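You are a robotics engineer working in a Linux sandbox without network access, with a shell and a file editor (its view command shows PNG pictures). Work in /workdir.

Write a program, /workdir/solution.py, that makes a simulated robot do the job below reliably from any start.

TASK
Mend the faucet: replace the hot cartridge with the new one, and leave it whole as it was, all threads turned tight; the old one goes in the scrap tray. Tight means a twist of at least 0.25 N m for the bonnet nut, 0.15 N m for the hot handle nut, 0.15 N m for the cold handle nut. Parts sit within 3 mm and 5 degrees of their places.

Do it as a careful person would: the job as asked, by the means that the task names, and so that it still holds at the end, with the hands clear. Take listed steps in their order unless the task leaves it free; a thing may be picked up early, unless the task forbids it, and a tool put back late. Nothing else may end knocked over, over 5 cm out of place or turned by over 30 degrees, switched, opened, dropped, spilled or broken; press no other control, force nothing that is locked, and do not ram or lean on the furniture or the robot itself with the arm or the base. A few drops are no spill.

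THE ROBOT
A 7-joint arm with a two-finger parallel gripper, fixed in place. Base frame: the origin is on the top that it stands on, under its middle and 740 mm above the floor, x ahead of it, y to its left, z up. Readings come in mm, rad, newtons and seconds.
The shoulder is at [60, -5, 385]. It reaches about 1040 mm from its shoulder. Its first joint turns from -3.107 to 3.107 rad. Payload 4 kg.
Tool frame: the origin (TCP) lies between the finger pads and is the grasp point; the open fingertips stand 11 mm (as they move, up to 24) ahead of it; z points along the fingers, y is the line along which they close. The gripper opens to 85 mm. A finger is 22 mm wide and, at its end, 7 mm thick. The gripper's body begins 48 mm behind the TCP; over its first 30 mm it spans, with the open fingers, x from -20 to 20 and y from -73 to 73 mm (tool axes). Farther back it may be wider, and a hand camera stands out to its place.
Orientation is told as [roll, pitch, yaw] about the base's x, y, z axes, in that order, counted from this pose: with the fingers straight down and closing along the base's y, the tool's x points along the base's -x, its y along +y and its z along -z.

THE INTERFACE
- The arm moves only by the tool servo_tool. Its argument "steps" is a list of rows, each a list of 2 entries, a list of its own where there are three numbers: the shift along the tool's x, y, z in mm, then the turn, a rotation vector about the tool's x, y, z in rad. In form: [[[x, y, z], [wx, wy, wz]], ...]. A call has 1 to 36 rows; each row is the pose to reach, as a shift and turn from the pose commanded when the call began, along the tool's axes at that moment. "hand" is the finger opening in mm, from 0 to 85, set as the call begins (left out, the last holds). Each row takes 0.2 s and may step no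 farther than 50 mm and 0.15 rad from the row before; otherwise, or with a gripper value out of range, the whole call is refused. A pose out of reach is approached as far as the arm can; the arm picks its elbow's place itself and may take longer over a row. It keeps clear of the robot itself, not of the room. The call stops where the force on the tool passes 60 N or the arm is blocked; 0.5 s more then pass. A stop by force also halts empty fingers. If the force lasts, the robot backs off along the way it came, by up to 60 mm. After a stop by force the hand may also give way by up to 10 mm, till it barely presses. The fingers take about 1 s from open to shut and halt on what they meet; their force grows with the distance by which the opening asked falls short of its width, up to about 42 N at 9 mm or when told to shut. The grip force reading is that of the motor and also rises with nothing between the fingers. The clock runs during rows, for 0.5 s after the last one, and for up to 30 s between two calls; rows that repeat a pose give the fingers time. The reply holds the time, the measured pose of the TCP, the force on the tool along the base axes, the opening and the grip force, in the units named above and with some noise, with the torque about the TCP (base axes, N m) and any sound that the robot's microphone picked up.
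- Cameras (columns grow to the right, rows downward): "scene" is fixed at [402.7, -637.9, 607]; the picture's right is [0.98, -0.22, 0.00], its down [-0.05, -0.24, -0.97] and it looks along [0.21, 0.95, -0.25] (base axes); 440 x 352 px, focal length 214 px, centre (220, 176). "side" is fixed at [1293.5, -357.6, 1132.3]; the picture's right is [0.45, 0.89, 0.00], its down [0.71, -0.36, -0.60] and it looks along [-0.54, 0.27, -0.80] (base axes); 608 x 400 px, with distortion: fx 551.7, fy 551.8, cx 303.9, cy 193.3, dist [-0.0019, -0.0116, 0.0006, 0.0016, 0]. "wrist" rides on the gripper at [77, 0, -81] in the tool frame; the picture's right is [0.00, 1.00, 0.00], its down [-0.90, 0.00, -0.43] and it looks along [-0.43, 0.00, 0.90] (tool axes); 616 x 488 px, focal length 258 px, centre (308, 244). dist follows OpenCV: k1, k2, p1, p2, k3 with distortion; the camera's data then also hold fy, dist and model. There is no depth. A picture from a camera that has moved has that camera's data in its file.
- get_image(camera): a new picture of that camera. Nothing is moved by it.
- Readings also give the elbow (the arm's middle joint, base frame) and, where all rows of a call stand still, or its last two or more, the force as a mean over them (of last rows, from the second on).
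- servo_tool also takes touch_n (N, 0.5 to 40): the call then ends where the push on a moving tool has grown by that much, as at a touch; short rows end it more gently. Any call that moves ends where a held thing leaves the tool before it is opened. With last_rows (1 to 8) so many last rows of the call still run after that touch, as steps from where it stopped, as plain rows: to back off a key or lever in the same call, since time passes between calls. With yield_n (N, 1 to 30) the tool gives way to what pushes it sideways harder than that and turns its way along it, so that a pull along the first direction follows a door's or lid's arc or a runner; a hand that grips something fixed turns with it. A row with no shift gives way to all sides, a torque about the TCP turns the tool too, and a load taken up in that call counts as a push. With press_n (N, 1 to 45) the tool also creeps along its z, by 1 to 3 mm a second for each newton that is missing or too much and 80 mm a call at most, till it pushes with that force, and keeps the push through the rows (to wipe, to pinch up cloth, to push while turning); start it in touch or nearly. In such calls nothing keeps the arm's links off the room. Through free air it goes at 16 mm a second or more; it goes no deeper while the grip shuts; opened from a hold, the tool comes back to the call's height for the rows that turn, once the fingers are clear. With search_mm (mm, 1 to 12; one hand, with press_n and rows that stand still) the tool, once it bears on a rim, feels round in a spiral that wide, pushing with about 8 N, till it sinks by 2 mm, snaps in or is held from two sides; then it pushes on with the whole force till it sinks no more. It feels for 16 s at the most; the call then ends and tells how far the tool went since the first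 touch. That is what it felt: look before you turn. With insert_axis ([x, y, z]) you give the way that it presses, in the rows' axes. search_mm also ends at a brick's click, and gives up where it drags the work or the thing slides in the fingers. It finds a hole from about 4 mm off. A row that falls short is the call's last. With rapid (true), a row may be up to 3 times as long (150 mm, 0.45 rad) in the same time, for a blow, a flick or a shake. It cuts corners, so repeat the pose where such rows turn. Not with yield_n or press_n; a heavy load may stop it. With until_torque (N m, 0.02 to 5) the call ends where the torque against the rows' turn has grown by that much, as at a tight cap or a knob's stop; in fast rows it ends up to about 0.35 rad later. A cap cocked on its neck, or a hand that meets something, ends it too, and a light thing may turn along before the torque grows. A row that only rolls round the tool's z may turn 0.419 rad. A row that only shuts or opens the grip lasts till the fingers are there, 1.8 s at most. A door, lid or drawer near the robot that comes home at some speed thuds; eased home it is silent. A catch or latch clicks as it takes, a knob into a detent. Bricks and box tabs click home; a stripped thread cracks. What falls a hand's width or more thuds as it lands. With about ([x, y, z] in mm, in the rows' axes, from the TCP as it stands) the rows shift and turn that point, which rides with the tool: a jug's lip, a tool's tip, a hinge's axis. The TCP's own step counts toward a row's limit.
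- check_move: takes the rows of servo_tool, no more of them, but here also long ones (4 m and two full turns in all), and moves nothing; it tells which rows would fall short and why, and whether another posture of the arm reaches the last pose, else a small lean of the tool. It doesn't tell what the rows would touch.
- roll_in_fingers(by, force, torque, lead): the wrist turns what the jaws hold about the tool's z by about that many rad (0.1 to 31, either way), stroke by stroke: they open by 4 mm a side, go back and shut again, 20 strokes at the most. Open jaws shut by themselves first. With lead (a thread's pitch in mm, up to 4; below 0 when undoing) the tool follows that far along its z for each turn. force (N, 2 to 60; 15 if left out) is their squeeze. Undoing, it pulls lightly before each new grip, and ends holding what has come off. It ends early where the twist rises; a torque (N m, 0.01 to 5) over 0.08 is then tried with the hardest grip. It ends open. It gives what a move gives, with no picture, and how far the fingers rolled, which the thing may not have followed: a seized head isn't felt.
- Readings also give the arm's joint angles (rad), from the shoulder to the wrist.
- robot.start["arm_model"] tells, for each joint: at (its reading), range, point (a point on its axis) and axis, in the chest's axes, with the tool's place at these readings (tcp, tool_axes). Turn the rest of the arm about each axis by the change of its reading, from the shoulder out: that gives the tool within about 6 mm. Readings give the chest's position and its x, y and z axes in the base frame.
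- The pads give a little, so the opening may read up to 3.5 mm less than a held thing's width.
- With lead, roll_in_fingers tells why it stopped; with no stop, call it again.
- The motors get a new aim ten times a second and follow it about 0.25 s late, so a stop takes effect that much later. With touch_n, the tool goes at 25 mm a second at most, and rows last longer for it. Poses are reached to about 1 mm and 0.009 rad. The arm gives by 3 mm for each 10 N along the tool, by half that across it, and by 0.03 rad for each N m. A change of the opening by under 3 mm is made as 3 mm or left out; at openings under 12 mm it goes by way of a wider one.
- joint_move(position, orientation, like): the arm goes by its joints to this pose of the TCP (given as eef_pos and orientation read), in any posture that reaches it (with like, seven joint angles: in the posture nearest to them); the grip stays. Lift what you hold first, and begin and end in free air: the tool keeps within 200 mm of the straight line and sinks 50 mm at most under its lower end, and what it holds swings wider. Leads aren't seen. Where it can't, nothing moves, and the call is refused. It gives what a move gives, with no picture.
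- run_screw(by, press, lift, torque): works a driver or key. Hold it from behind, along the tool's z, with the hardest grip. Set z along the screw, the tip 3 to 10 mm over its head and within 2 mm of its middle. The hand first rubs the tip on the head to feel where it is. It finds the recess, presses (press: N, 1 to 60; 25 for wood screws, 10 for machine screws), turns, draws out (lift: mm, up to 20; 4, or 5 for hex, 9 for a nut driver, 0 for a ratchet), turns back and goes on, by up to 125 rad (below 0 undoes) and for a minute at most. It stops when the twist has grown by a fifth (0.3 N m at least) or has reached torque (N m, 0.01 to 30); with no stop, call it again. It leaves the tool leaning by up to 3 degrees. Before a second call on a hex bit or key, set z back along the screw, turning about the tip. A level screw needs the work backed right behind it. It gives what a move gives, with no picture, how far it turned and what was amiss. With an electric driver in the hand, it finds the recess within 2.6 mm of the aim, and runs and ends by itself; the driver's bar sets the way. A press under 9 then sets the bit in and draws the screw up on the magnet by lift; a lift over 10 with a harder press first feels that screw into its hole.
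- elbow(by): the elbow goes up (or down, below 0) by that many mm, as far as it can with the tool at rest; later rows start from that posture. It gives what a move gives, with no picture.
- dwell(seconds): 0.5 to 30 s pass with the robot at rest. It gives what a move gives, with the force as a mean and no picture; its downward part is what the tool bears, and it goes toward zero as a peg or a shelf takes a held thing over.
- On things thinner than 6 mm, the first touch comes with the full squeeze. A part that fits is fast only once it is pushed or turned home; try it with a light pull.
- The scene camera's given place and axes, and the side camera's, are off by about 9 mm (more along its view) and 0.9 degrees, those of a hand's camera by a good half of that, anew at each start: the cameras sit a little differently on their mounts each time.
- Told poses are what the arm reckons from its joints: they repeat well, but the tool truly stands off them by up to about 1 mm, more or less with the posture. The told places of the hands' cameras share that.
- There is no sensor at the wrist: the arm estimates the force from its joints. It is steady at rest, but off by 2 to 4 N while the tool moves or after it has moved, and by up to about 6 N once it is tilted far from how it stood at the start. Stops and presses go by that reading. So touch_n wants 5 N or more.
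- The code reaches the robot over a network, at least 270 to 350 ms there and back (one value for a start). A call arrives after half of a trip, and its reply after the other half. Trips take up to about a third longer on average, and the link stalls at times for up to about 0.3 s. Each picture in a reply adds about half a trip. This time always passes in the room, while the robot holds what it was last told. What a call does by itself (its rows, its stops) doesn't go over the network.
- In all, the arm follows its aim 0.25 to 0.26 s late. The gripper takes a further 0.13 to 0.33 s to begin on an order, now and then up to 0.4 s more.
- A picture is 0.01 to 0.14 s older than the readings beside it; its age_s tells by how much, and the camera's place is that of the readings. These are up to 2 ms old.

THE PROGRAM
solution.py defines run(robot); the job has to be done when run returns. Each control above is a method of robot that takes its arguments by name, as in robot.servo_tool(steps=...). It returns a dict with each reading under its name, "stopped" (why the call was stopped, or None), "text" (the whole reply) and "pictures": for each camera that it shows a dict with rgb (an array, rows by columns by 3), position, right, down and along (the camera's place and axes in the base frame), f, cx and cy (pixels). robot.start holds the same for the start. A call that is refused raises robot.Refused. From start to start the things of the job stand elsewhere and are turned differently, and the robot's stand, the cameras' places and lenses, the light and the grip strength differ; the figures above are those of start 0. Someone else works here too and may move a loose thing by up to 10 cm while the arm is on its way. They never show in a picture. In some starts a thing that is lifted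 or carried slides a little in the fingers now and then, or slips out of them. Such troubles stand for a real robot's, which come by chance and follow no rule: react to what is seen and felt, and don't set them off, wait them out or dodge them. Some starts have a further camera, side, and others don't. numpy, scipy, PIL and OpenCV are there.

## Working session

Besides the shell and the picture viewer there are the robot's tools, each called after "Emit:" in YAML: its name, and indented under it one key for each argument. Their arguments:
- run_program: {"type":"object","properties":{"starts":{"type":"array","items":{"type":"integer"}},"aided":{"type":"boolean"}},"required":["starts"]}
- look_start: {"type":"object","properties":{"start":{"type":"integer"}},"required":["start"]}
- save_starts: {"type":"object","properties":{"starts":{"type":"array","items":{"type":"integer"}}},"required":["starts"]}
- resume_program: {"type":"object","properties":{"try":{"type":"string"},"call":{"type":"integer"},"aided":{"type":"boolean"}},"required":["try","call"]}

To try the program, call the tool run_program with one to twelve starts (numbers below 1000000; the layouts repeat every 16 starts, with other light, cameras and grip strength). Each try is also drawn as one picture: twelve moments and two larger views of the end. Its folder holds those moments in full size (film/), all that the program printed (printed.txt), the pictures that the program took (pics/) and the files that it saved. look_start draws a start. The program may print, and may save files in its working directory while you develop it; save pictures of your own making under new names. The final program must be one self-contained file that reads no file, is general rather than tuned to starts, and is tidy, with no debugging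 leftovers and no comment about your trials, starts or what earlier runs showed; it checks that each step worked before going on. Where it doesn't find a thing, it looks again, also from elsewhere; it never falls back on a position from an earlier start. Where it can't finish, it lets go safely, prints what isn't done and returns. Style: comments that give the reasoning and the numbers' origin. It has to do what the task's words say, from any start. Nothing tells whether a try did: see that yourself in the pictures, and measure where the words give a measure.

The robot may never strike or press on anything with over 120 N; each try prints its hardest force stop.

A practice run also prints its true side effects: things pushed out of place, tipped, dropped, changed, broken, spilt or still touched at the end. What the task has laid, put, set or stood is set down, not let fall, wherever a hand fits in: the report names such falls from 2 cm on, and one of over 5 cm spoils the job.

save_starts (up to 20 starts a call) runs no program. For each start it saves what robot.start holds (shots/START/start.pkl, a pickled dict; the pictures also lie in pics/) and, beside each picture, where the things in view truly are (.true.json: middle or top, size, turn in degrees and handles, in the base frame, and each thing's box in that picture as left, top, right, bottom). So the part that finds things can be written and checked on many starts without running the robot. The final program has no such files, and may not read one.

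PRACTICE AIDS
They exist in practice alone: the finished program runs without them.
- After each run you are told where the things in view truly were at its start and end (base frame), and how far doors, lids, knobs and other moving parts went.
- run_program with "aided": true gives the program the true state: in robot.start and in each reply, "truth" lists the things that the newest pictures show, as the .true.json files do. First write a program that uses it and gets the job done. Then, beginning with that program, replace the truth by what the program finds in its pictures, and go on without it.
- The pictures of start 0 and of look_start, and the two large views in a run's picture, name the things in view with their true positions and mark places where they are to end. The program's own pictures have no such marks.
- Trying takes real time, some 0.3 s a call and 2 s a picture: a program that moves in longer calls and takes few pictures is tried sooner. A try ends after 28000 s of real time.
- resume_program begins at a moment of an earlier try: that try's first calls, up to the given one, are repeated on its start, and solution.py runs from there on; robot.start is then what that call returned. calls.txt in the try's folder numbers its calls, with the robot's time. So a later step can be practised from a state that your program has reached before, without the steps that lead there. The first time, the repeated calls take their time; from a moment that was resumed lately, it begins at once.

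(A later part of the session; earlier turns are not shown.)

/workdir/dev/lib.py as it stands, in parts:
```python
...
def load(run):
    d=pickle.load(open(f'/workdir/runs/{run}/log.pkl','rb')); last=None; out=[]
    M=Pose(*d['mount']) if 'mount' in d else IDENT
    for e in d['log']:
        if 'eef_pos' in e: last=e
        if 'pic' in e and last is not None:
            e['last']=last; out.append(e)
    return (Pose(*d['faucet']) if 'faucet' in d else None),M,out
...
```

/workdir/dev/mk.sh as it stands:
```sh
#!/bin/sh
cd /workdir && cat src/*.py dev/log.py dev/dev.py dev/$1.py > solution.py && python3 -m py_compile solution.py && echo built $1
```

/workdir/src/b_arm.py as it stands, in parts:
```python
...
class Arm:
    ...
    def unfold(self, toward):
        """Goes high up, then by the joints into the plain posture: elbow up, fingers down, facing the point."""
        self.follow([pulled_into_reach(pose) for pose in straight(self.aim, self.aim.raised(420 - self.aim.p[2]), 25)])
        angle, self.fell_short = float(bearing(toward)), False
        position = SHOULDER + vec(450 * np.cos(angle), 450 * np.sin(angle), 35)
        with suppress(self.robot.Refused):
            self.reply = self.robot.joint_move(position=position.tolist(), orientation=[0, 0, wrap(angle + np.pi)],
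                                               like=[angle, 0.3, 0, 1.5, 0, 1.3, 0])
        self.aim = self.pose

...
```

Emit:
run_program:
  starts: [100,101,102,103,104,105,106,107]
  aided: false

```text
start 100: the program ran to its end; ended at 1119 s after 503 calls; force stops 0; side effects: none; picture: runs/036_start100/film.png
truly, at the start (base frame, mm): new cartridge middle [624.0, -139.0, 40.0], turned 163.0 degrees; trim bell middle [680.0, -312.0, 83.0], turned 135.0 degrees; cross handle middle [680.0, -312.0, 121.0], turned 135.0 degrees; trim bell middle [537.0, -169.0, 83.0], turned 135.0 degrees; cross handle middle [537.0, -169.0, 121.0], turned 135.0 degrees; hot handle nut middle [680.0, -312.0, 135.0], turned 135.0 degrees; cold handle nut middle [537.0, -169.0, 135.0], turned 135.0 degrees; scrap tray inside top [324.0, -50.0, 4.0], turned 173.0 degrees; leaflet middle [321.0, -545.0, 133.0], turned 130.0 degrees
truly, at the end (base frame, mm): new cartridge middle [680.0, -312.0, 95.0], turned -138.0 degrees; trim bell middle [680.0, -311.0, 83.0], turned 134.0 degrees; cross handle middle [680.0, -312.0, 121.0], turned 135.0 degrees; trim bell middle [537.0, -169.0, 83.0], turned 135.0 degrees; cross handle middle [537.0, -169.0, 121.0], turned 135.0 degrees; hot handle nut middle [680.0, -312.0, 135.0], turned 97.0 degrees; cold handle nut middle [537.0, -169.0, 135.0], turned 131.0 degrees; hot cartridge middle [325.0, -55.0, 44.0], turned 105.0 degrees; scrap tray inside top [324.0, -51.0, 4.0], turned 173.0 degrees; scrap tray middle [324.0, -51.0, 14.0], turned 173.0 degrees
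The faucet is mended.

start 101: the program ran to its end; ended at 955 s after 394 calls; force stops 0; side effects: none; picture: runs/036_start101/film.png
truly, at the start (base frame, mm): new cartridge middle [803.0, -104.0, 40.0], turned -135.0 degrees; trim bell middle [349.0, -10.0, 83.0], turned 0.0 degrees; cross handle middle [349.0, -10.0, 121.0], turned 0.0 degrees; trim bell middle [551.0, -10.0, 83.0], turned 0.0 degrees; cross handle middle [551.0, -10.0, 121.0], turned 0.0 degrees; hot handle nut middle [349.0, -10.0, 135.0], turned 0.0 degrees; cold handle nut middle [551.0, -10.0, 135.0], turned 0.0 degrees; scrap tray inside top [723.0, 80.0, 4.0], turned -10.0 degrees; leaflet middle [314.0, 356.0, 133.0], turned 16.0 degrees
truly, at the end (base frame, mm): new cartridge middle [349.0, -10.0, 95.0], turned -135.0 degrees; trim bell middle [349.0, -10.0, 83.0], turned 26.0 degrees; cross handle middle [349.0, -10.0, 121.0], turned 1.0 degrees; trim bell middle [551.0, -10.0, 83.0], turned 0.0 degrees; cross handle middle [551.0, -10.0, 121.0], turned 0.0 degrees; hot handle nut middle [349.0, -10.0, 135.0], turned -45.0 degrees; cold handle nut middle [551.0, -10.0, 135.0], turned -2.0 degrees; hot cartridge middle [727.0, 78.0, 44.0], turned 0.0 degrees; scrap tray inside top [723.0, 80.0, 4.0], turned -10.0 degrees; scrap tray middle [723.0, 80.0, 14.0], turned -10.0 degrees
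While fitting the trim bell: it slipped out of the fingers.
The faucet is mended.

start 102: the program ran to its end; ended at 869 s after 358 calls; force stops 0; side effects: none; picture: runs/036_start102/film.png
truly, at the start (base frame, mm): new cartridge middle [507.0, 126.0, 40.0], turned 33.0 degrees; trim bell middle [349.0, 40.0, 83.0], turned 0.0 degrees; cross handle middle [349.0, 40.0, 121.0], turned 0.0 degrees; trim bell middle [551.0, 40.0, 83.0], turned 0.0 degrees; cross handle middle [551.0, 40.0, 121.0], turned 0.0 degrees; hot handle nut middle [349.0, 40.0, 135.0], turned 0.0 degrees; cold handle nut middle [551.0, 40.0, 135.0], turned 0.0 degrees; scrap tray inside top [713.0, 147.0, 4.0], turned 179.0 degrees; leaflet middle [428.0, 390.0, 133.0], turned 20.0 degrees
truly, at the end (base frame, mm): new cartridge middle [349.0, 40.0, 95.0], turned -27.0 degrees; trim bell middle [349.0, 40.0, 83.0], turned 5.0 degrees; cross handle middle [349.0, 41.0, 121.0], turned 0.0 degrees; trim bell middle [551.0, 40.0, 83.0], turned 0.0 degrees; cross handle middle [551.0, 40.0, 121.0], turned 0.0 degrees; hot handle nut middle [349.0, 40.0, 135.0], turned -58.0 degrees; cold handle nut middle [551.0, 40.0, 135.0], turned -5.0 degrees; hot cartridge middle [715.0, 149.0, 44.0], turned 3.0 degrees; scrap tray inside top [713.0, 147.0, 4.0], turned 179.0 degrees; scrap tray middle [713.0, 147.0, 14.0], turned 179.0 degrees; leaflet middle [428.0, 390.0, 133.0], turned 20.0 degrees
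The faucet is mended.

start 103: the program ran to its end; ended at 1040 s after 459 calls; force stops 0; side effects: none; picture: runs/036_start103/film.png
truly, at the start (base frame, mm): new cartridge middle [675.0, -123.0, 40.0], turned -88.0 degrees; trim bell middle [349.0, -110.0, 83.0], turned 0.0 degrees; cross handle middle [349.0, -110.0, 121.0], turned 0.0 degrees; trim bell middle [551.0, -110.0, 83.0], turned 0.0 degrees; cross handle middle [551.0, -110.0, 121.0], turned 0.0 degrees; hot handle nut middle [349.0, -110.0, 135.0], turned 0.0 degrees; cold handle nut middle [551.0, -110.0, 135.0], turned 0.0 degrees; scrap tray inside top [716.0, 9.0, 4.0], turned 31.0 degrees
truly, at the end (base frame, mm): new cartridge middle [350.0, -110.0, 95.0], turned -89.0 degrees; trim bell middle [349.0, -109.0, 83.0], turned 0.0 degrees; cross handle middle [349.0, -110.0, 121.0], turned 2.0 degrees; trim bell middle [551.0, -110.0, 83.0], turned 0.0 degrees; cross handle middle [551.0, -110.0, 121.0], turned 0.0 degrees; hot handle nut middle [349.0, -110.0, 135.0], turned -40.0 degrees; cold handle nut middle [551.0, -110.0, 135.0], turned -7.0 degrees; hot cartridge middle [718.0, 9.0, 44.0], turned 0.0 degrees; scrap tray inside top [716.0, 9.0, 4.0], turned 31.0 degrees; leaflet middle [360.0, 120.0, 133.0], turned 14.0 degrees; scrap tray middle [716.0, 9.0, 14.0], turned 31.0 degrees
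The faucet is mended.

start 104: the program ran to its end; ended at 887 s after 367 calls; force stops 0; side effects: none; picture: runs/036_start104/film.png
truly, at the start (base frame, mm): new cartridge middle [761.0, 60.0, 40.0], turned 26.0 degrees; trim bell middle [399.0, -10.0, 83.0], turned 0.0 degrees; cross handle middle [399.0, -10.0, 121.0], turned 0.0 degrees; trim bell middle [601.0, -10.0, 83.0], turned 0.0 degrees; cross handle middle [601.0, -10.0, 121.0], turned 0.0 degrees; hot handle nut middle [399.0, -10.0, 135.0], turned 0.0 degrees; cold handle nut middle [601.0, -10.0, 135.0], turned 0.0 degrees; scrap tray inside top [755.0, 182.0, 4.0], turned 6.0 degrees; leaflet middle [402.0, 318.0, 133.0], turned 14.0 degrees
truly, at the end (base frame, mm): new cartridge middle [400.0, -10.0, 95.0], turned 26.0 degrees; trim bell middle [399.0, -10.0, 83.0], turned 30.0 degrees; cross handle middle [399.0, -10.0, 121.0], turned -2.0 degrees; trim bell middle [601.0, -10.0, 83.0], turned 0.0 degrees; cross handle middle [601.0, -10.0, 121.0], turned 0.0 degrees; hot handle nut middle [399.0, -10.0, 135.0], turned -47.0 degrees; cold handle nut middle [601.0, -10.0, 135.0], turned -4.0 degrees; hot cartridge middle [759.0, 181.0, 44.0], turned 0.0 degrees; scrap tray inside top [755.0, 182.0, 4.0], turned 6.0 degrees; scrap tray middle [755.0, 182.0, 14.0], turned 6.0 degrees
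The faucet is mended.

start 105: the program ran to its end; ended at 867 s after 407 calls; force stops 0; side effects: none; picture: runs/036_start105/film.png
truly, at the start (base frame, mm): new cartridge middle [398.0, 254.0, 40.0], turned 173.0 degrees; trim bell middle [395.0, 169.0, 83.0], turned 45.0 degrees; cross handle middle [395.0, 169.0, 121.0], turned 45.0 degrees; trim bell middle [538.0, 312.0, 83.0], turned 45.0 degrees; cross handle middle [538.0, 312.0, 121.0], turned 45.0 degrees; hot handle nut middle [395.0, 169.0, 135.0], turned 45.0 degrees; cold handle nut middle [538.0, 312.0, 135.0], turned 45.0 degrees; scrap tray inside top [714.0, 430.0, 4.0], turned 74.0 degrees; leaflet middle [277.0, 392.0, 133.0], turned 45.0 degrees
truly, at the end (base frame, mm): new cartridge middle [491.0, 325.0, 11.0], turned 179.0 degrees; trim bell middle [406.0, 40.0, 28.0], turned 101.0 degrees; cross handle middle [276.0, 167.0, 7.0], turned 76.0 degrees; trim bell middle [538.0, 312.0, 83.0], turned 45.0 degrees; cross handle middle [538.0, 312.0, 121.0], turned 45.0 degrees; bonnet nut middle [326.0, -51.0, 15.0], turned -19.0 degrees; hot handle nut middle [326.0, 33.0, 7.0], turned -13.0 degrees; cold handle nut middle [538.0, 312.0, 135.0], turned 45.0 degrees; hot cartridge middle [704.0, 437.0, 44.0], turned 43.0 degrees; scrap tray inside top [714.0, 430.0, 4.0], turned 74.0 degrees
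While taking off the trim bell: it slipped out of the fingers.
While fitting the new cartridge: it slipped out of the fingers.
Stopped: the new cartridge was not found. Not done: fitting the new cartridge, fitting the bonnet nut, fitting the trim bell, fitting the cross handle, fitting the handle nut, checking the cold handle nut.

start 106: the program ran to its end; ended at 916 s after 375 calls; force stops 0; side effects: none; picture: runs/036_start106/film.png
truly, at the start (base frame, mm): new cartridge middle [583.0, -102.0, 40.0], turned -109.0 degrees; trim bell middle [299.0, -10.0, 83.0], turned 0.0 degrees; cross handle middle [299.0, -10.0, 121.0], turned 0.0 degrees; trim bell middle [501.0, -10.0, 83.0], turned 0.0 degrees; cross handle middle [501.0, -10.0, 121.0], turned 0.0 degrees; hot handle nut middle [299.0, -10.0, 135.0], turned 0.0 degrees; cold handle nut middle [501.0, -10.0, 135.0], turned 0.0 degrees; scrap tray inside top [684.0, 165.0, 4.0], turned 36.0 degrees; leaflet middle [323.0, 346.0, 133.0], turned -2.0 degrees; scrap tray middle [684.0, 165.0, 14.0], turned 36.0 degrees
truly, at the end (base frame, mm): new cartridge middle [299.0, -10.0, 95.0], turned -113.0 degrees; trim bell middle [299.0, -10.0, 83.0], turned 0.0 degrees; cross handle middle [299.0, -10.0, 121.0], turned 0.0 degrees; trim bell middle [501.0, -10.0, 83.0], turned 0.0 degrees; cross handle middle [501.0, -10.0, 121.0], turned 0.0 degrees; hot handle nut middle [299.0, -10.0, 135.0], turned -70.0 degrees; cold handle nut middle [501.0, -10.0, 135.0], turned -7.0 degrees; hot cartridge middle [685.0, 165.0, 44.0], turned 0.0 degrees; scrap tray inside top [684.0, 165.0, 4.0], turned 36.0 degrees; scrap tray middle [684.0, 165.0, 14.0], turned 36.0 degrees
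The faucet is mended.

start 107: the program ran to its end; ended at 1284 s after 495 calls; force stops 0; side effects: none; picture: runs/036_start107/film.png
truly, at the start (base frame, mm): new cartridge middle [430.0, 303.0, 40.0], turned 104.0 degrees; trim bell middle [325.0, 310.0, 83.0], turned 45.0 degrees; cross handle middle [325.0, 310.0, 121.0], turned 45.0 degrees; trim bell middle [467.0, 453.0, 83.0], turned 45.0 degrees; cross handle middle [467.0, 453.0, 121.0], turned 45.0 degrees; hot handle nut middle [325.0, 310.0, 135.0], turned 45.0 degrees; cold handle nut middle [467.0, 453.0, 135.0], turned 45.0 degrees; scrap tray inside top [621.0, 589.0, 4.0], turned -118.0 degrees; leaflet middle [31.0, 428.0, 133.0], turned 31.0 degrees
truly, at the end (base frame, mm): new cartridge middle [325.0, 310.0, 95.0], turned 103.0 degrees; trim bell middle [324.0, 310.0, 83.0], turned 50.0 degrees; cross handle middle [325.0, 310.0, 121.0], turned 44.0 degrees; trim bell middle [467.0, 453.0, 83.0], turned 45.0 degrees; cross handle middle [467.0, 453.0, 121.0], turned 45.0 degrees; hot handle nut middle [325.0, 310.0, 135.0], turned 13.0 degrees; cold handle nut middle [467.0, 453.0, 135.0], turned 39.0 degrees; hot cartridge middle [603.0, 559.0, 44.0], turned 45.0 degrees; scrap tray inside top [621.0, 589.0, 4.0], turned -118.0 degrees; scrap tray middle [621.0, 589.0, 14.0], turned -118.0 degrees
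While fitting the bonnet nut: it did not get tight.
The faucet is mended.
```

View /workdir/runs/036_start105/film.png

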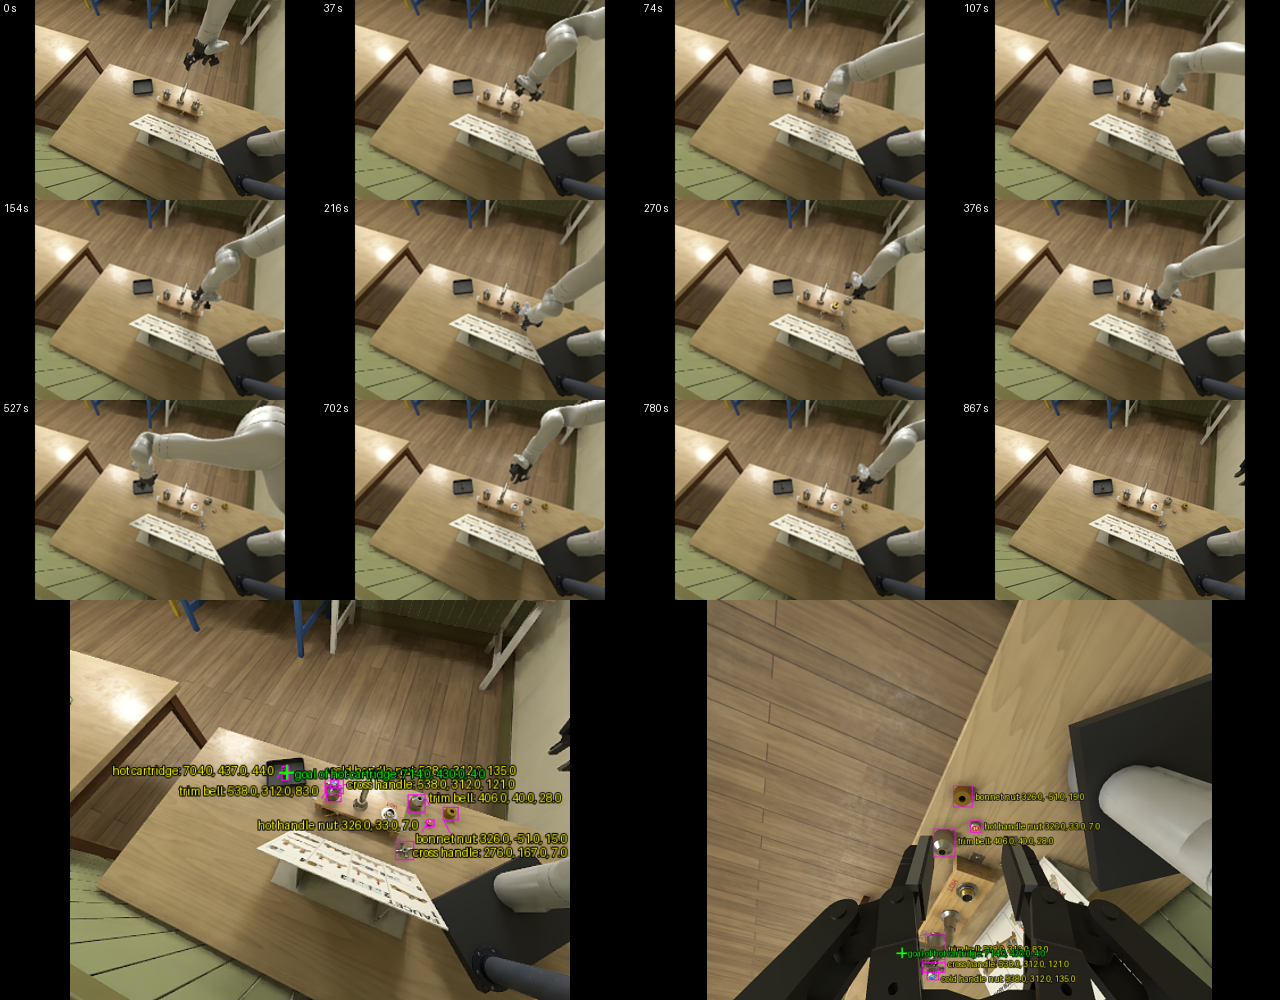

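```bash
cd /workdir && ls runs/036_start105 runs/036_start105/pics | head -120; cat runs/036_start105/printed.txt; sed -n '200,290p' runs/036_start105/calls.txt | cut -c1-220
```

```text
runs/036_start105:
calls.txt
film
film.png
pics
printed.txt
solution.py

runs/036_start105/pics:
000_scene.json
000_scene.png
000_side.json
000_side.png
000_wrist.json
000_wrist.png
001_wrist.json
001_wrist.png
004_wrist.json
004_wrist.png
006_wrist.json
006_wrist.png
009_wrist.json
009_wrist.png
011_wrist.json
011_wrist.png
014_wrist.json
014_wrist.png
016_wrist.json
016_wrist.png
019_wrist.json
019_wrist.png
021_wrist.json
021_wrist.png
024_wrist.json
024_wrist.png
026_wrist.json
026_wrist.png
029_wrist.json
029_wrist.png
033_wrist.json
033_wrist.png
038_wrist.json
038_wrist.png
043_wrist.json
043_wrist.png
109_wrist.json
109_wrist.png
136_wrist.json
136_wrist.png
165_wrist.json
165_wrist.png
169_wrist.json
169_wrist.png
174_wrist.json
174_wrist.png
177_wrist.json
177_wrist.png
182_wrist.json
182_wrist.png
186_wrist.json
186_wrist.png
250_wrist.json
250_wrist.png
278_wrist.json
278_wrist.png
286_wrist.json
286_wrist.png
297_wrist.json
297_wrist.png
305_wrist.json
305_wrist.png
317_wrist.json
317_wrist.png
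321_wrist.json
321_wrist.png
325_wrist.json
325_wrist.png
328_wrist.json
328_wrist.png
332_wrist.json
332_wrist.png
336_wrist.json
336_wrist.png
340_wrist.json
340_wrist.png
347_wrist.json
347_wrist.png
351_wrist.json
351_wrist.png
355_wrist.json
355_wrist.png
359_wrist.json
359_wrist.png
363_wrist.json
363_wrist.png
370_wrist.json
370_wrist.png
375_wrist.json
375_wrist.png
380_wrist.json
380_wrist.png
386_wrist.json
386_wrist.png
390_wrist.json
390_wrist.png
394_wrist.json
394_wrist.png
402_wrist.json
402_wrist.png
406_wrist.json
406_wrist.png
410_wrist.json
410_wrist.png
417_wrist.json
417_wrist.png
422_wrist.json
422_wrist.png
426_wrist.json
426_wrist.png
432_wrist.json
While taking off the trim bell: it slipped out of the fingers.
While fitting the new cartridge: it slipped out of the fingers.
Stopped: the new cartridge was not found. Not done: fitting the new cartridge, fitting the bonnet nut, fitting the trim bell, fitting the cross handle, fitting the handle nut, checking the cold handle nut.
200 426.5 s servo_tool
201 428.5 s servo_tool
202 430.6 s servo_tool
203 432.6 s servo_tool
204 434.6 s servo_tool
205 435.8 s servo_tool
206 437.3 s servo_tool
207 442.3 s servo_tool
208 443.9 s servo_tool
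209 445.6 s servo_tool
210 445.9 s get_image
211 448.9 s servo_tool
212 451.2 s servo_tool
213 453.3 s servo_tool
214 455.4 s servo_tool
215 457.2 s servo_tool
216 458.5 s servo_tool
217 459.7 s servo_tool
218 461.0 s servo_tool
219 464.4 s servo_tool
220 466.3 s servo_tool
221 467.5 s servo_tool
222 468.8 s servo_tool
223 470.0 s servo_tool
224 471.3 s servo_tool
225 472.5 s servo_tool
226 473.7 s servo_tool
227 475.4 s servo_tool
228 478.4 s servo_tool
229 480.4 s servo_tool
230 482.5 s servo_tool
231 484.5 s servo_tool
232 486.5 s servo_tool
233 488.6 s servo_tool
234 490.6 s servo_tool
235 491.8 s servo_tool
236 492.2 s get_image
237 494.6 s servo_tool
238 495.9 s servo_tool
239 501.0 s servo_tool
240 502.4 s servo_tool
241 504.5 s servo_tool
242 505.7 s servo_tool
243 506.0 s get_image
244 521.8 s check_move
245 522.8 s servo_tool
246 525.4 s servo_tool
247 527.4 s servo_tool
248 529.5 s servo_tool
249 531.6 s servo_tool
250 533.7 s servo_tool
251 535.0 s elbow
252 537.1 s servo_tool
253 537.5 s get_image
254 539.3 s elbow
255 540.6 s servo_tool
256 542.1 s elbow
257 543.4 s servo_tool
258 544.6 s servo_tool
259 547.3 s servo_tool
260 549.1 s servo_tool
261 549.5 s get_image
262 553.6 s servo_tool
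263 555.7 s servo_tool
264 557.1 s servo_tool
265 558.2 s check_move
266 560.3 s servo_tool
267 563.1 s dwell
268 564.8 s servo_tool
269 566.9 s servo_tool
270 569.0 s servo_tool
271 570.7 s servo_tool
272 571.0 s get_image
273 573.3 s servo_tool
274 575.3 s servo_tool
275 577.4 s servo_tool
276 577.7 s get_image
277 580.0 s servo_tool
278 582.0 s servo_tool
279 584.1 s servo_tool
280 584.4 s get_image
281 593.5 s servo_tool
282 593.9 s get_image
283 596.2 s servo_tool
284 598.4 s servo_tool
285 600.4 s servo_tool
286 600.8 s get_image
287 603.0 s servo_tool
288 605.1 s servo_tool
289 607.3 s servo_tool
290 607.6 s get_image
```

```bash
cd /workdir && cat dev/lib.py | head -60; cat runs/036_start105/pics/317_wrist.json; python3 - <<'E'
import json,glob,numpy as np,cv2
P=np.array([491,325,11.])
tiles=[]
for f in sorted(glob.glob('/workdir/runs/036_start105/pics/*_wrist.json')):
    n=int(f.split('/')[-1][:3])
    if n<300: continue
    d=json.load(open(f)); 
    try:
        A=np.array([d['right'],d['down'],d['along']]); l=A@(P-np.array(d['position']))
    except Exception as e: print(d); break
    if l[2]<10: continue
    u,v=d['cx']+d['f']*l[0]/l[2],d['cy']+d['f']*l[1]/l[2]
    im=cv2.imread(f.replace('.json','.png'))
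    if not(0<u<im.shape[1] and 0<v<im.shape[0]): continue
    r=int(70*d['f']/l[2]); im=cv2.copyMakeBorder(im,200,200,200,200,0); t=im[int(v)+200-r:int(v)+200+r,int(u)+200-r:int(u)+200+r]
    t=cv2.resize(t,(200,200),interpolation=cv2.INTER_CUBIC); cv2.putText(t,str(n),(3,15),0,0.5,(0,255,0),1); tiles.append(t)
while len(tiles)%6: tiles.append(tiles[0]*0)
cv2.imwrite('/tmp/m.png',np.vstack([np.hstack(tiles[i:i+6]) for i in range(0,len(tiles),6)]))
E
```

```text
import sys,pickle,glob,os
sys.path.insert(0,'/workdir/dev')
for _f in sorted(glob.glob('/workdir/src/*.py')): exec(compile(open(_f).read(),_f,'exec'))
IDENT=Pose(np.zeros(3),np.eye(3))
def load(run):
    d=pickle.load(open(f'/workdir/runs/{run}/log.pkl','rb')); last=None; out=[]
    M=Pose(*d['mount']) if 'mount' in d else IDENT
    for e in d['log']:
        if 'eef_pos' in e: last=e
        if 'pic' in e and last is not None:
            e['last']=last; out.append(e)
    return (Pose(*d['faucet']) if 'faucet' in d else None),M,out
def tool_of(e): return Pose(np.array(e['eef_pos'],float),Rotation.from_euler('xyz',e['orientation']).as_matrix()@FINGERS_DOWN)
def view_of(e,M):
    p=dict(e['pic']); p['rgb']=cv2.imdecode(p['png'],1); return View(p,tool_of(e['last']),e['last']['opening'],M)
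def bgr(v): return np.ascontiguousarray(v.rgb[...,::-1]).astype(np.uint8)
def draw(im,v,pts,c=(0,255,0),r=1,k=1):
    for u in v.project(np.reshape(pts,(-1,3))):
        if np.isfinite(u).all() and abs(u).max()<3000: cv2.circle(im,tuple(int(x*16) for x in (u+.5)*k-.5),int(r*16),c,-1,cv2.LINE_AA,4)
def sheet(ims,cols,out='/tmp/a.png',sc=1):
    ims=[cv2.resize(i,None,fx=sc,fy=sc,interpolation=cv2.INTER_AREA if sc<1 else cv2.INTER_CUBIC) for i in ims]
    while len(ims)%cols: ims.append(np.zeros_like(ims[0]))
    cv2.imwrite(out,np.vstack([np.hstack(ims[i:i+cols]) for i in range(0,len(ims),cols)]))
PARTS={p.name:p for p in (NUT,HANDLE,BELL,BONNET,OLD,NEW)}
TNAME={'handle nut':'hot handle nut','old cartridge':'hot cartridge'}
def crop(v,part,place,size=260,mm=None,pts=True,also=None):
    c=place.out([0,0,part.height/2]); u=v.project(c); mm=mm or max(part.height,2*part.radius)*1.25+14
    w=max(int(v.focal/v.camera.into(c)[2]*mm),8); k=size/w
    A=np.array([[k,0,size/2-k*u[0]],[0,k,size/2-k*u[1]]]); im=cv2.warpAffine(bgr(v),A,(size,size),flags=cv2.INTER_CUBIC)
    for pl,col in ((also,(0,0,255)),(place if pts else None,(0,255,0))):
        if pl is None: continue
        for q in v.project(Sketch(v,part,pl).points)@A[:,:2].T+A[:,2]: cv2.circle(im,tuple(int(x*16) for x in q),14,col,-1,cv2.LINE_AA,4)
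    return im
def truth_of(e,part,near):
    c=[t for t in e.get('truth') or [] if t['name']==TNAME.get(part.name,part.name)]
    return min(c,key=lambda t:np.linalg.norm(np.array(t['centre'])-near)) if c else None
def bench_of(run,e=None):
    d=pickle.load(open(f'/workdir/runs/{run}/log.pkl','rb')); b=Bench(Pose(*d['faucet']))
    b.tray=d['tray'] and Pose(*d['tray']); b.leaflet=d['leaflet'] and Pose(*d['leaflet']); b.table_edge=d['edge']
    b.seats[HANDLE]=b.places[HANDLE]=Pose(*d['handle'])
    if e is not None and e.get('places'): b.places={PARTS[k]:Pose(*v) for k,v in e['places'].items()}
    return b
{"position": [474.7, 261.9, 276.0], "right": [-0.6154, -0.7883, -0.0015], "down": [-0.7118, 0.5548, 0.4307], "along": [-0.3386, 0.266, -0.9026], "f": 257.7, "cx": 308.0, "cy": 244.0, "age_s": 0.032}
```

View /tmp/m.png

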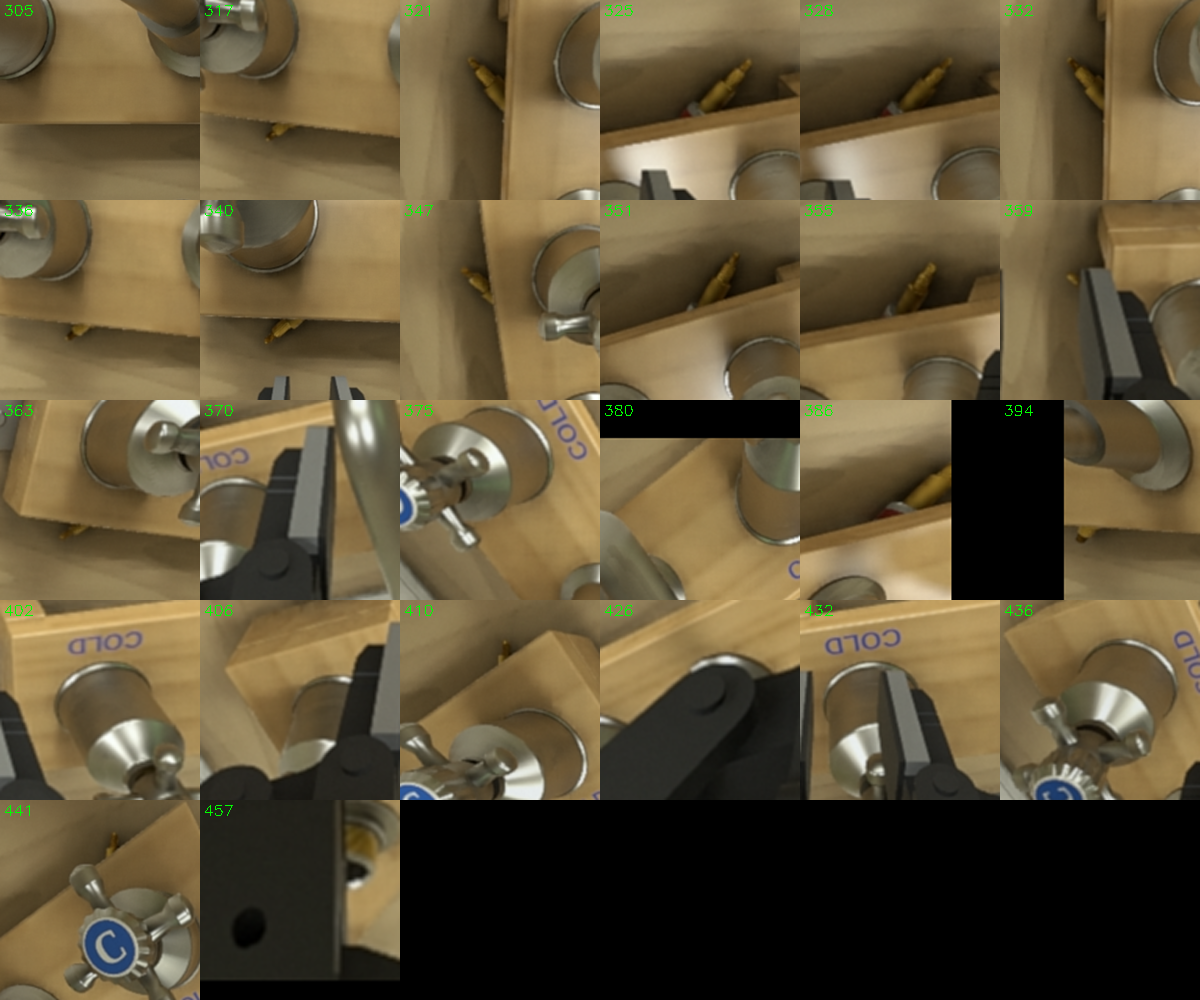

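```bash
cd /workdir; cp solution.py dev/final_v1.py; cat dev/dev.py dev/t5.py dev/log.py dev/tail.py dev/sub.py; cat dev/t8.py; dev/mk.sh t5
```

```text
NAMES={NUT:'hot handle nut',HANDLE:'cross handle',BELL:'trim bell',BONNET:'bonnet nut',OLD:'hot cartridge',NEW:'new cartridge'}
import time as _time
VERBOSE=False
def r1(x): return np.round(np.asarray(x,float),1).tolist()
LAST=[None]
_refine=refine
def refine(views,part,*a,**k):
    LAST[0]=_refine(views,part,*a,**k); return LAST[0]
class LogBench(Bench):
    def identify(self,views,part,guesses):
        LAST[0]=fit=super().identify(views,part,guesses)
        if fit.place: LOG[-1].setdefault('fits',[]).append((part.name,len(views),tuple(fit.place),*fit[1:]))
        self.last=fit
        return fit
    def loosen(self,*a):
        self.loose=super().loosen(*a); return self.loose
Bench=LogBench
class Dev(Job):
    def __init__(self,robot):
        super().__init__(robot); JOB.append(self)
    def truth(self,part,near):
        c=[t for t in self.arm.robot.truth or [] if t['name']==NAMES[part]]
        return min(c,key=lambda t:np.linalg.norm(np.array(t['centre'])-near)) if c else None
    def say(self,tag,part,place,always=False,extra=''):
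        mid=place.out(part.middle); t=self.truth(part,mid); tilt=round(np.degrees(place.tilt))
        LOG[-1].setdefault('notes',[]).append((tag,part.name,tuple(place),extra))
        if t is None:
            if always: print(' ',self.arm.robot.n,tag,part.name,np.round(mid).tolist(),'t',tilt,extra)
        elif always or VERBOSE or np.linalg.norm(t['centre']-mid)>2.5 or abs(t['tilt']-tilt)>3:
            print(' ',self.arm.robot.n,tag,part.name,'off',np.round(t['centre']-mid).tolist(),'t',t['tilt'],'vs',tilt,extra)
    def look(self):
        v=super().look()
        LOG[-1].update(places={p.name:tuple(x) for p,x in self.bench.places.items()} if self.bench else {},
                       grip=(self.grip.part.name,tuple(self.grip.held),self.grip.width) if self.grip else None)
        return v
    def look_round(self,point,distance):
        views=super().look_round(point,distance); LOG[-1]['round']=(self.lost.name,point,distance); return views
    lost=NEW
    def search(self,part,near):
        self.lost=part; super().search(part,near)
    def track(self,part):
        n=self.arm.robot.n; ok=super().track(part); f=self.bench.last
        if ok: self.say('track',part,self.bench.places[part],f.agreement<0.33,f'{f.agreement:.2f} shown {f.shown:.2f}')
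        else: print(' ',n+1,'TRACK LOST',part.name,[round(float(x),2) for x in LOG[n]['fits'][0][3:]])
        return ok
    def examine(self,part,guess):
        self.lost=part; self.bench.loose=None; ok=super().examine(part,guess); f=self.bench.loose or self.bench.last
        self.say('examine' if ok else 'EXAMINE NO',part,self.bench.places.get(part,f.place or guess),not ok or f.agreement<0.33,f'{f.agreement:.2f} {f.score:.0f}')
        return ok
    def put_on(self,part):
        super().put_on(part)
        gap=(self.arm.pose@self.grip.held).p[2]-part.seat-part.lead*4-15*(part is NEW)
        if abs(gap)>2: print(' ',self.arm.robot.n,'on',part.name,round(gap,1))
    def check_grip(self):
        try: super().check_grip()
        finally:
            place=self.arm.pose@self.grip.held; d=(LAST[0].place.p-place.p)@self.arm.pose.R[:,0]
            self.say('in hand',self.grip.part,place,abs(d)>0.7 or LAST[0].agreement<0.3,f'moved {d:.1f} {LAST[0].agreement:.2f}')
    def persist(self,*a):
        try: return super().persist(*a)
        except Failure: raise
        except Exception:
            import traceback; traceback.print_exc(); raise
    def rake(self,part):
        place=self.bench.places[part]; t=self.truth(part,place.p); super().rake(part)
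        if t:
            g=self.bench.places[part].p-place.p; u=self.truth(part,place.p); d=np.array(u['centre'])-t['centre'] if u else np.zeros(3)
            print(' ',self.arm.robot.n,'rake',part.name,t['tilt'],'want',round(np.linalg.norm(g)),'gain',round(d@unit(g)),'of',round(np.linalg.norm(d)))
    def make_room(self,part):
        print(' ',self.arm.robot.n,'make room',part.name,np.round(self.bench.faucet.into(self.bench.places[part].out(part.middle))).tolist()); super().make_room(part)
    def park(self):
        t0=(self.arm.aim@self.grip.held).tilt
        if t0>0.2: print(' ',self.arm.robot.n,'park',self.grip.part.name,round(np.degrees(t0)),'->',round(np.degrees(Pose(0,self.rest).tilt)))
        super().park()
JOB=[]; _run=run; Job=Dev
def run(robot):
    try: _run(Logged(robot))
    finally:
        print('calls',JOB[-1].arm.robot.n,'cpu',round(_time.process_time())); dump(JOB[-1])



# ---- dev logging
import pickle, inspect
LOG = []
class Logged:
    def __init__(self, robot):
        self._r = robot; self.start = robot.start; self.Refused = robot.Refused; self.truth = robot.start.get('truth'); self.n = 0
    def __getattr__(self, name):
        f = getattr(self._r, name)
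        def call(**k):
            r = f(**k); self.n += 1
            if r.get('truth') is not None: self.truth = r['truth']
            st = [s.function for s in inspect.stack(0)[1:9]]
            e = {a: b for a, b in r.items() if a != 'pictures'}
            e.update(n=self.n, call=name, stack=st, args={a: b for a, b in k.items() if a != 'steps'}, rows=len(k.get('steps', [])), tag=TAG[0])
            if r.get('pictures', {}).get('wrist'):
                p = dict(r['pictures']['wrist']); p['png'] = cv2.imencode('.png', p.pop('rgb'))[1]; e['pic'] = p
            LOG.append(e)
            return r
        return call
TAG = ['']
def dump(job=None):
    extra = {}
    if job is not None and job.bench is not None:
        b = job.bench
        extra = dict(faucet=tuple(b.faucet), mount=tuple(job.mount_error), tray=b.tray and tuple(b.tray), leaflet=b.leaflet and tuple(b.leaflet), edge=b.table_edge, handle=tuple(b.seats[HANDLE]))
    pickle.dump(dict(log=LOG, **extra), open('log.pkl', 'wb'))
import sys,pickle,numpy as np
# tail.py run from to [truth name]
L=pickle.load(open(f'/workdir/runs/{sys.argv[1]}/log.pkl','rb'))['log']
a,b=int(sys.argv[2]),int(sys.argv[3]); name=sys.argv[4] if len(sys.argv)>4 else None
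if a<0: a+=len(L)+1; b=len(L)
for e in L[a-1:b]:
    t=[(t['centre'],t['tilt'],t['yaw']) for t in e.get('truth') or [] if t['name']==name]
    if 'eef_pos' in e and len(t)>1: t=[min(t,key=lambda x:np.linalg.norm(np.array(x[0][:2])-e['eef_pos'][:2]))]
    st=[s for s in e['stack'] if s not in('servo','follow','glide','<lambda>','carry','picture')][:2]
    if 'eef_pos' in e: print(e['n'],e['time'],'/'.join(st),e['rows'],e['args'] or '',e['eef_pos'],'F',e['contact_force'],'Tz',e['wrist_torque'][2],'o',e['opening'],*t,(e['stopped'] or '')[:110],e.get('sound',''))
    else: print(e['n'],'pic',e['tag'],*t)
def sub(path, old, new, count=1):
    path='/workdir/src/'+{'a':'a_geometry','b':'b_arm','c':'c_world','d':'d_vision','e':'e_job'}[path]+'.py' if len(path)==1 else path
    s=open(path).read()
    assert old in s, (path, old[:70])
    open(path,'w').write(s.replace(old,new,count))
def between(path, first, last, new):
    path='/workdir/src/'+{'a':'a_geometry','b':'b_arm','c':'c_world','d':'d_vision','e':'e_job'}[path]+'.py' if len(path)==1 else path
    s=open(path).read(); a=s.index(first); b=s.index(last,a) if last else len(s)
    open(path,'w').write(s[:a]+new+s[b:])
class Exerciser(Dev):
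    """drops parts on purpose and stands them up again"""
    def __init__(self,robot):
        super().__init__(robot)
        self.rng=np.random.default_rng(int(abs(robot.start['eef_pos'][0])*10)+SEED)
    dead=set()
    def cycle(self,part):
        if part not in self.bench.places or part in self.dead: return
        self.todrop=True; t0=self.arm.reply['time']; n0=self.arm.robot.n
        try: self.persist('x '+part.name,self.exercise,part)
        except Failure as f:
            print(' ',self.arm.robot.n,'FAILED',part.name,f); self.free_hand(); self.dead.add(part)
        print('   cycle',n0,part.name,round(self.arm.reply['time']-t0),'s')
    def exercise(self,part):
        self.take_squarely(part)
        if self.todrop:
            self.todrop=False; self.torake=1
            for _ in range(200):
                spot=self.bench.faucet.out([self.rng.uniform(-200,330),self.rng.uniform(*YS),self.rng.uniform(*HIGHS)])
                pose=Pose(spot,facing(spot,self.rng.uniform(-1,1),self.rng.uniform(*LEAN)))
                if in_reach(pose) and 330<stretch(spot)<640 and clearance(self.bench.solids()+[TABLE],[pose],np.vstack([self.grip.body,hand_points(80)]))>15: break
            self.travel(pose)
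            self.arm.loaded=False; self.arm.grip(self.arm.opening+15); self.arm.line(self.arm.aim.raised(30)); self.arm.grip(0); self.arm.loaded=True
            raise Mishap('test drop')
        t=self.truth(part,self.arm.aim.p)
        if t and t['tilt']>5: print('   WRONG WAY UP',t['tilt'])
        self.park()
    def persist(self,name,step,*parts):
        if step==self.cycle: return step(*parts)
        return super().persist(name,step,*parts)
    def search(self,part,near):
        self.budget=4; super().search(part,near)
    def find_in(self,views,part,tried):
        if super().find_in(views,part,tried): return True
        self.budget=getattr(self,'budget',9)-1
        if self.budget<=0: raise Failure('search budget '+str(self.truth(part,self.arm.aim.p)))
        return False
    def steps(self):
        return super().steps()[:5]+[('x',self.cycle,PARTS_[k]) for k in ORDER]
PARTS_=dict(n=NUT,h=HANDLE,b=BELL,o=BONNET,c=NEW)
SEED=2; ORDER='ohncbohn'; LEAN=(0.2,0.9); HIGHS=(70,140); YS=(-30,130)
Job=Exerciser
built t5
```

Emit:
run_program:
  starts: [105,107]
  aided: true

```text
start 105: the program ran to its end; ended at 1364 s after 618 calls; force stops 0; side effects: none; picture: runs/037_start105/film.png
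truly, at the start (base frame, mm): new cartridge middle [398.0, 254.0, 40.0], turned 173.0 degrees; trim bell middle [395.0, 169.0, 83.0], turned 45.0 degrees; cross handle middle [395.0, 169.0, 121.0], turned 45.0 degrees; trim bell middle [538.0, 312.0, 83.0], turned 45.0 degrees; cross handle middle [538.0, 312.0, 121.0], turned 45.0 degrees; hot handle nut middle [395.0, 169.0, 135.0], turned 45.0 degrees; cold handle nut middle [538.0, 312.0, 135.0], turned 45.0 degrees; scrap tray inside top [714.0, 430.0, 4.0], turned 74.0 degrees; leaflet middle [277.0, 392.0, 133.0], turned 45.0 degrees
truly, at the end (base frame, mm): new cartridge middle [396.0, 169.0, 95.0], turned -110.0 degrees; trim bell middle [395.0, 169.0, 83.0], turned 41.0 degrees; cross handle middle [395.0, 169.0, 121.0], turned 45.0 degrees; trim bell middle [538.0, 312.0, 83.0], turned 45.0 degrees; cross handle middle [538.0, 312.0, 121.0], turned 45.0 degrees; hot handle nut middle [395.0, 169.0, 135.0], turned 20.0 degrees; cold handle nut middle [538.0, 312.0, 135.0], turned 39.0 degrees; hot cartridge middle [704.0, 438.0, 44.0], turned 44.0 degrees; scrap tray inside top [714.0, 430.0, 4.0], turned 74.0 degrees; leaflet middle [277.0, 392.0, 133.0], turned 45.0 degrees; scrap tray middle [714.0, 430.0, 14.0], turned 74.0 degrees
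While fitting the new cartridge: it slipped out of the fingers.
While fitting the new cartridge: it slipped out of the fingers.
While fitting the new cartridge: it slipped out of the fingers.
  514 in hand cross handle off [-2.0, -0.0, 1.0] t 0 vs 0 moved -1.6 0.49
While fitting the cross handle: it has slid in the fingers.
  539 in hand cross handle off [-2.0, 0.0, -0.0] t 0 vs 0 moved -1.0 0.49
The faucet is mended.
calls 618 cpu 167

start 107: the program ran to its end; ended at 1009 s after 409 calls; force stops 0; side effects: none; picture: runs/037_start107/film.png
truly, at the start (base frame, mm): new cartridge middle [430.0, 303.0, 40.0], turned 104.0 degrees; trim bell middle [325.0, 310.0, 83.0], turned 45.0 degrees; cross handle middle [325.0, 310.0, 121.0], turned 45.0 degrees; trim bell middle [467.0, 453.0, 83.0], turned 45.0 degrees; cross handle middle [467.0, 453.0, 121.0], turned 45.0 degrees; hot handle nut middle [325.0, 310.0, 135.0], turned 45.0 degrees; cold handle nut middle [467.0, 453.0, 135.0], turned 45.0 degrees; scrap tray inside top [621.0, 589.0, 4.0], turned -118.0 degrees; leaflet middle [31.0, 428.0, 133.0], turned 31.0 degrees
truly, at the end (base frame, mm): new cartridge middle [325.0, 310.0, 95.0], turned 171.0 degrees; trim bell middle [325.0, 310.0, 83.0], turned 54.0 degrees; cross handle middle [325.0, 310.0, 121.0], turned 45.0 degrees; trim bell middle [467.0, 453.0, 83.0], turned 45.0 degrees; cross handle middle [467.0, 453.0, 121.0], turned 45.0 degrees; hot handle nut middle [325.0, 310.0, 135.0], turned 14.0 degrees; cold handle nut middle [467.0, 453.0, 135.0], turned 43.0 degrees; hot cartridge middle [595.0, 565.0, 44.0], turned 46.0 degrees; scrap tray inside top [621.0, 589.0, 4.0], turned -118.0 degrees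; scrap tray middle [621.0, 589.0, 14.0], turned -118.0 degrees
While fitting the new cartridge: it slipped out of the fingers.
  238 TRACK LOST bonnet nut [-41.78, 0.09, 1.0]
  317 in hand trim bell off [-1.0, 0.0, -0.0] t 0 vs 0 moved 0.9 0.42
The faucet is mended.
calls 409 cpu 90
```

```bash
cd /workdir && awk '{print $1,$2,$4}' runs/036_start107/calls.txt | grep -v servo_tool | sed -n '18,90p' | tr '\n' ';'; ls runs/036_start107/pics | grep png | tr '\n' ' '; ls runs/036_start107/film; head -3 runs/036_start107/calls.txt
```

```text
109 245.4 get_image;156 359.3 get_image;171 390.6 get_image;177 403.1 get_image;178 419.2 check_move;182 429.3 get_image;187 436.8 get_image;189 444.6 check_move;196 463.6 get_image;198 468.1 get_image;200 472.6 get_image;203 481.1 get_image;207 488.4 get_image;210 497.7 get_image;230 530.6 get_image;234 536.8 get_image;237 547.8 get_image;271 643.3 roll_in_fingers;275 668.9 roll_in_fingers;279 688.2 roll_in_fingers;283 704.9 roll_in_fingers;287 724.1 roll_in_fingers;291 739.8 roll_in_fingers;293 744.2 dwell;297 752.6 get_image;299 757.1 get_image;301 761.6 get_image;303 770.3 get_image;305 774.8 get_image;307 779.4 get_image;355 887.0 get_image;388 981.5 roll_in_fingers;392 1011.6 roll_in_fingers;394 1013.5 get_image;397 1021.9 get_image;401 1029.1 get_image;404 1040.1 get_image;410 1054.8 get_image;414 1063.9 get_image;418 1069.6 get_image;421 1081.8 get_image;426 1090.3 get_image;429 1097.3 get_image;433 1102.8 get_image;436 1113.6 get_image;473 1210.2 roll_in_fingers;477 1228.3 roll_in_fingers;479 1230.1 get_image;488 1258.6 roll_in_fingers;492 1276.8 roll_in_fingers;000_scene.png 000_side.png 000_wrist.png 001_wrist.png 004_wrist.png 006_wrist.png 009_wrist.png 011_wrist.png 014_wrist.png 016_wrist.png 019_wrist.png 021_wrist.png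 024_wrist.png 026_wrist.png 029_wrist.png 032_wrist.png 035_wrist.png 038_wrist.png 096_wrist.png 117_wrist.png 138_wrist.png 192_wrist.png 209_wrist.png 215_wrist.png 221_wrist.png 226_wrist.png 236_wrist.png 239_wrist.png 241_wrist.png 244_wrist.png 248_wrist.png 252_wrist.png 273_wrist.png 277_wrist.png 281_wrist.png 346_wrist.png 348_wrist.png 350_wrist.png 353_wrist.png 355_wrist.png 357_wrist.png 407_wrist.png 449_wrist.png 452_wrist.png 456_wrist.png 459_wrist.png 465_wrist.png 469_wrist.png 474_wrist.png 477_wrist.png 482_wrist.png 485_wrist.png 489_wrist.png 492_wrist.png 537_wrist.png 00_0s.png
01_36s.png
02_93s.png
03_135s.png
04_196s.png
05_283s.png
06_444s.png
07_609s.png
08_770s.png
09_901s.png
10_1125s.png
11_1284s.png
1 0.2 s get_image
2 5.8 s servo_tool
3 6.1 s get_image
```

```bash
cd /workdir && cat > solution.py <<'E'
def run(robot):
    s=robot.start
    print({k:s[k] for k in ('eef_pos','orientation','opening','stopped','wrist_torque','contact_force')}); print(s['text'][:700])
    print([(t['name'],t['centre'],t.get('tilt')) for t in s.get('truth') or [] if 'bonnet' in t['name']])
E
```

```text
(no output)
```

Emit:
resume_program:
  try: "036_start107"
  call: 271
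  aided: true

```text
start 107: the program ran to its end; ended at 643 s after 0 calls; force stops 0; side effects: none; picture: runs/038_start107/film.png
truly, at the start (base frame, mm): new cartridge middle [430.0, 303.0, 40.0], turned 104.0 degrees; trim bell middle [325.0, 310.0, 83.0], turned 45.0 degrees; cross handle middle [325.0, 310.0, 121.0], turned 45.0 degrees; trim bell middle [467.0, 453.0, 83.0], turned 45.0 degrees; cross handle middle [467.0, 453.0, 121.0], turned 45.0 degrees; hot handle nut middle [325.0, 310.0, 135.0], turned 45.0 degrees; cold handle nut middle [467.0, 453.0, 135.0], turned 45.0 degrees; scrap tray inside top [621.0, 589.0, 4.0], turned -118.0 degrees; leaflet middle [31.0, 428.0, 133.0], turned 31.0 degrees
truly, at the end (base frame, mm): new cartridge middle [325.0, 311.0, 96.0], turned 103.0 degrees; trim bell middle [330.0, 482.0, 28.0], turned 64.0 degrees; cross handle middle [234.0, 366.0, 7.0], turned 120.0 degrees; trim bell middle [467.0, 453.0, 83.0], turned 45.0 degrees; cross handle middle [467.0, 453.0, 121.0], turned 45.0 degrees; bonnet nut middle [325.0, 310.0, 79.0], turned 9.0 degrees; hot handle nut middle [256.0, 174.0, 7.0], turned 9.0 degrees; cold handle nut middle [467.0, 453.0, 135.0], turned 45.0 degrees; hot cartridge middle [603.0, 559.0, 44.0], turned 45.0 degrees; scrap tray inside top [621.0, 589.0, 4.0], turned -118.0 degrees; leaflet middle [31.0, 428.0, 133.0], turned 31.0 degrees; scrap tray middle [621.0, 589.0, 14.0], turned -118.0 degrees
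{'eef_pos': [325.1, 310.6, 100.2], 'orientation': [-0.002, 0.003, -1.682], 'opening': 57.3, 'stopped': 'the twist at the wrist rose to the torque asked for', 'wrist_torque': [-0.51, -0.17, -0.05], 'contact_force': [-0.8, 1.0, -1.9]}
time: 643.3
eef_pos: [325.1, 310.6, 100.2]
orientation: [-0.002, 0.003, -1.682]
contact_force: [-0.8, 1.0, -1.9]
mean force: [-0.78, 1.23, -1.8]
wrist_torque: [-0.51, -0.17, -0.05]
opening: 57.3
grasp_force: 0.0
joint angles: [0.78, 0.738, -0.112, 1.991, 0.18, 0.419, 0.431]
elbow: [265.0, 194.9, 695.9]
chest position: [0.1, -0.0, 384.9]
chest axes: [[1.0, 0.0, 0.0], [0.0, 1.0, 0.0], [0.0, 0.0, 1.0]]
fingers rolled: 0.716
strokes: 2
stopped: the twist at the wrist rose to the torque asked for
[]
```

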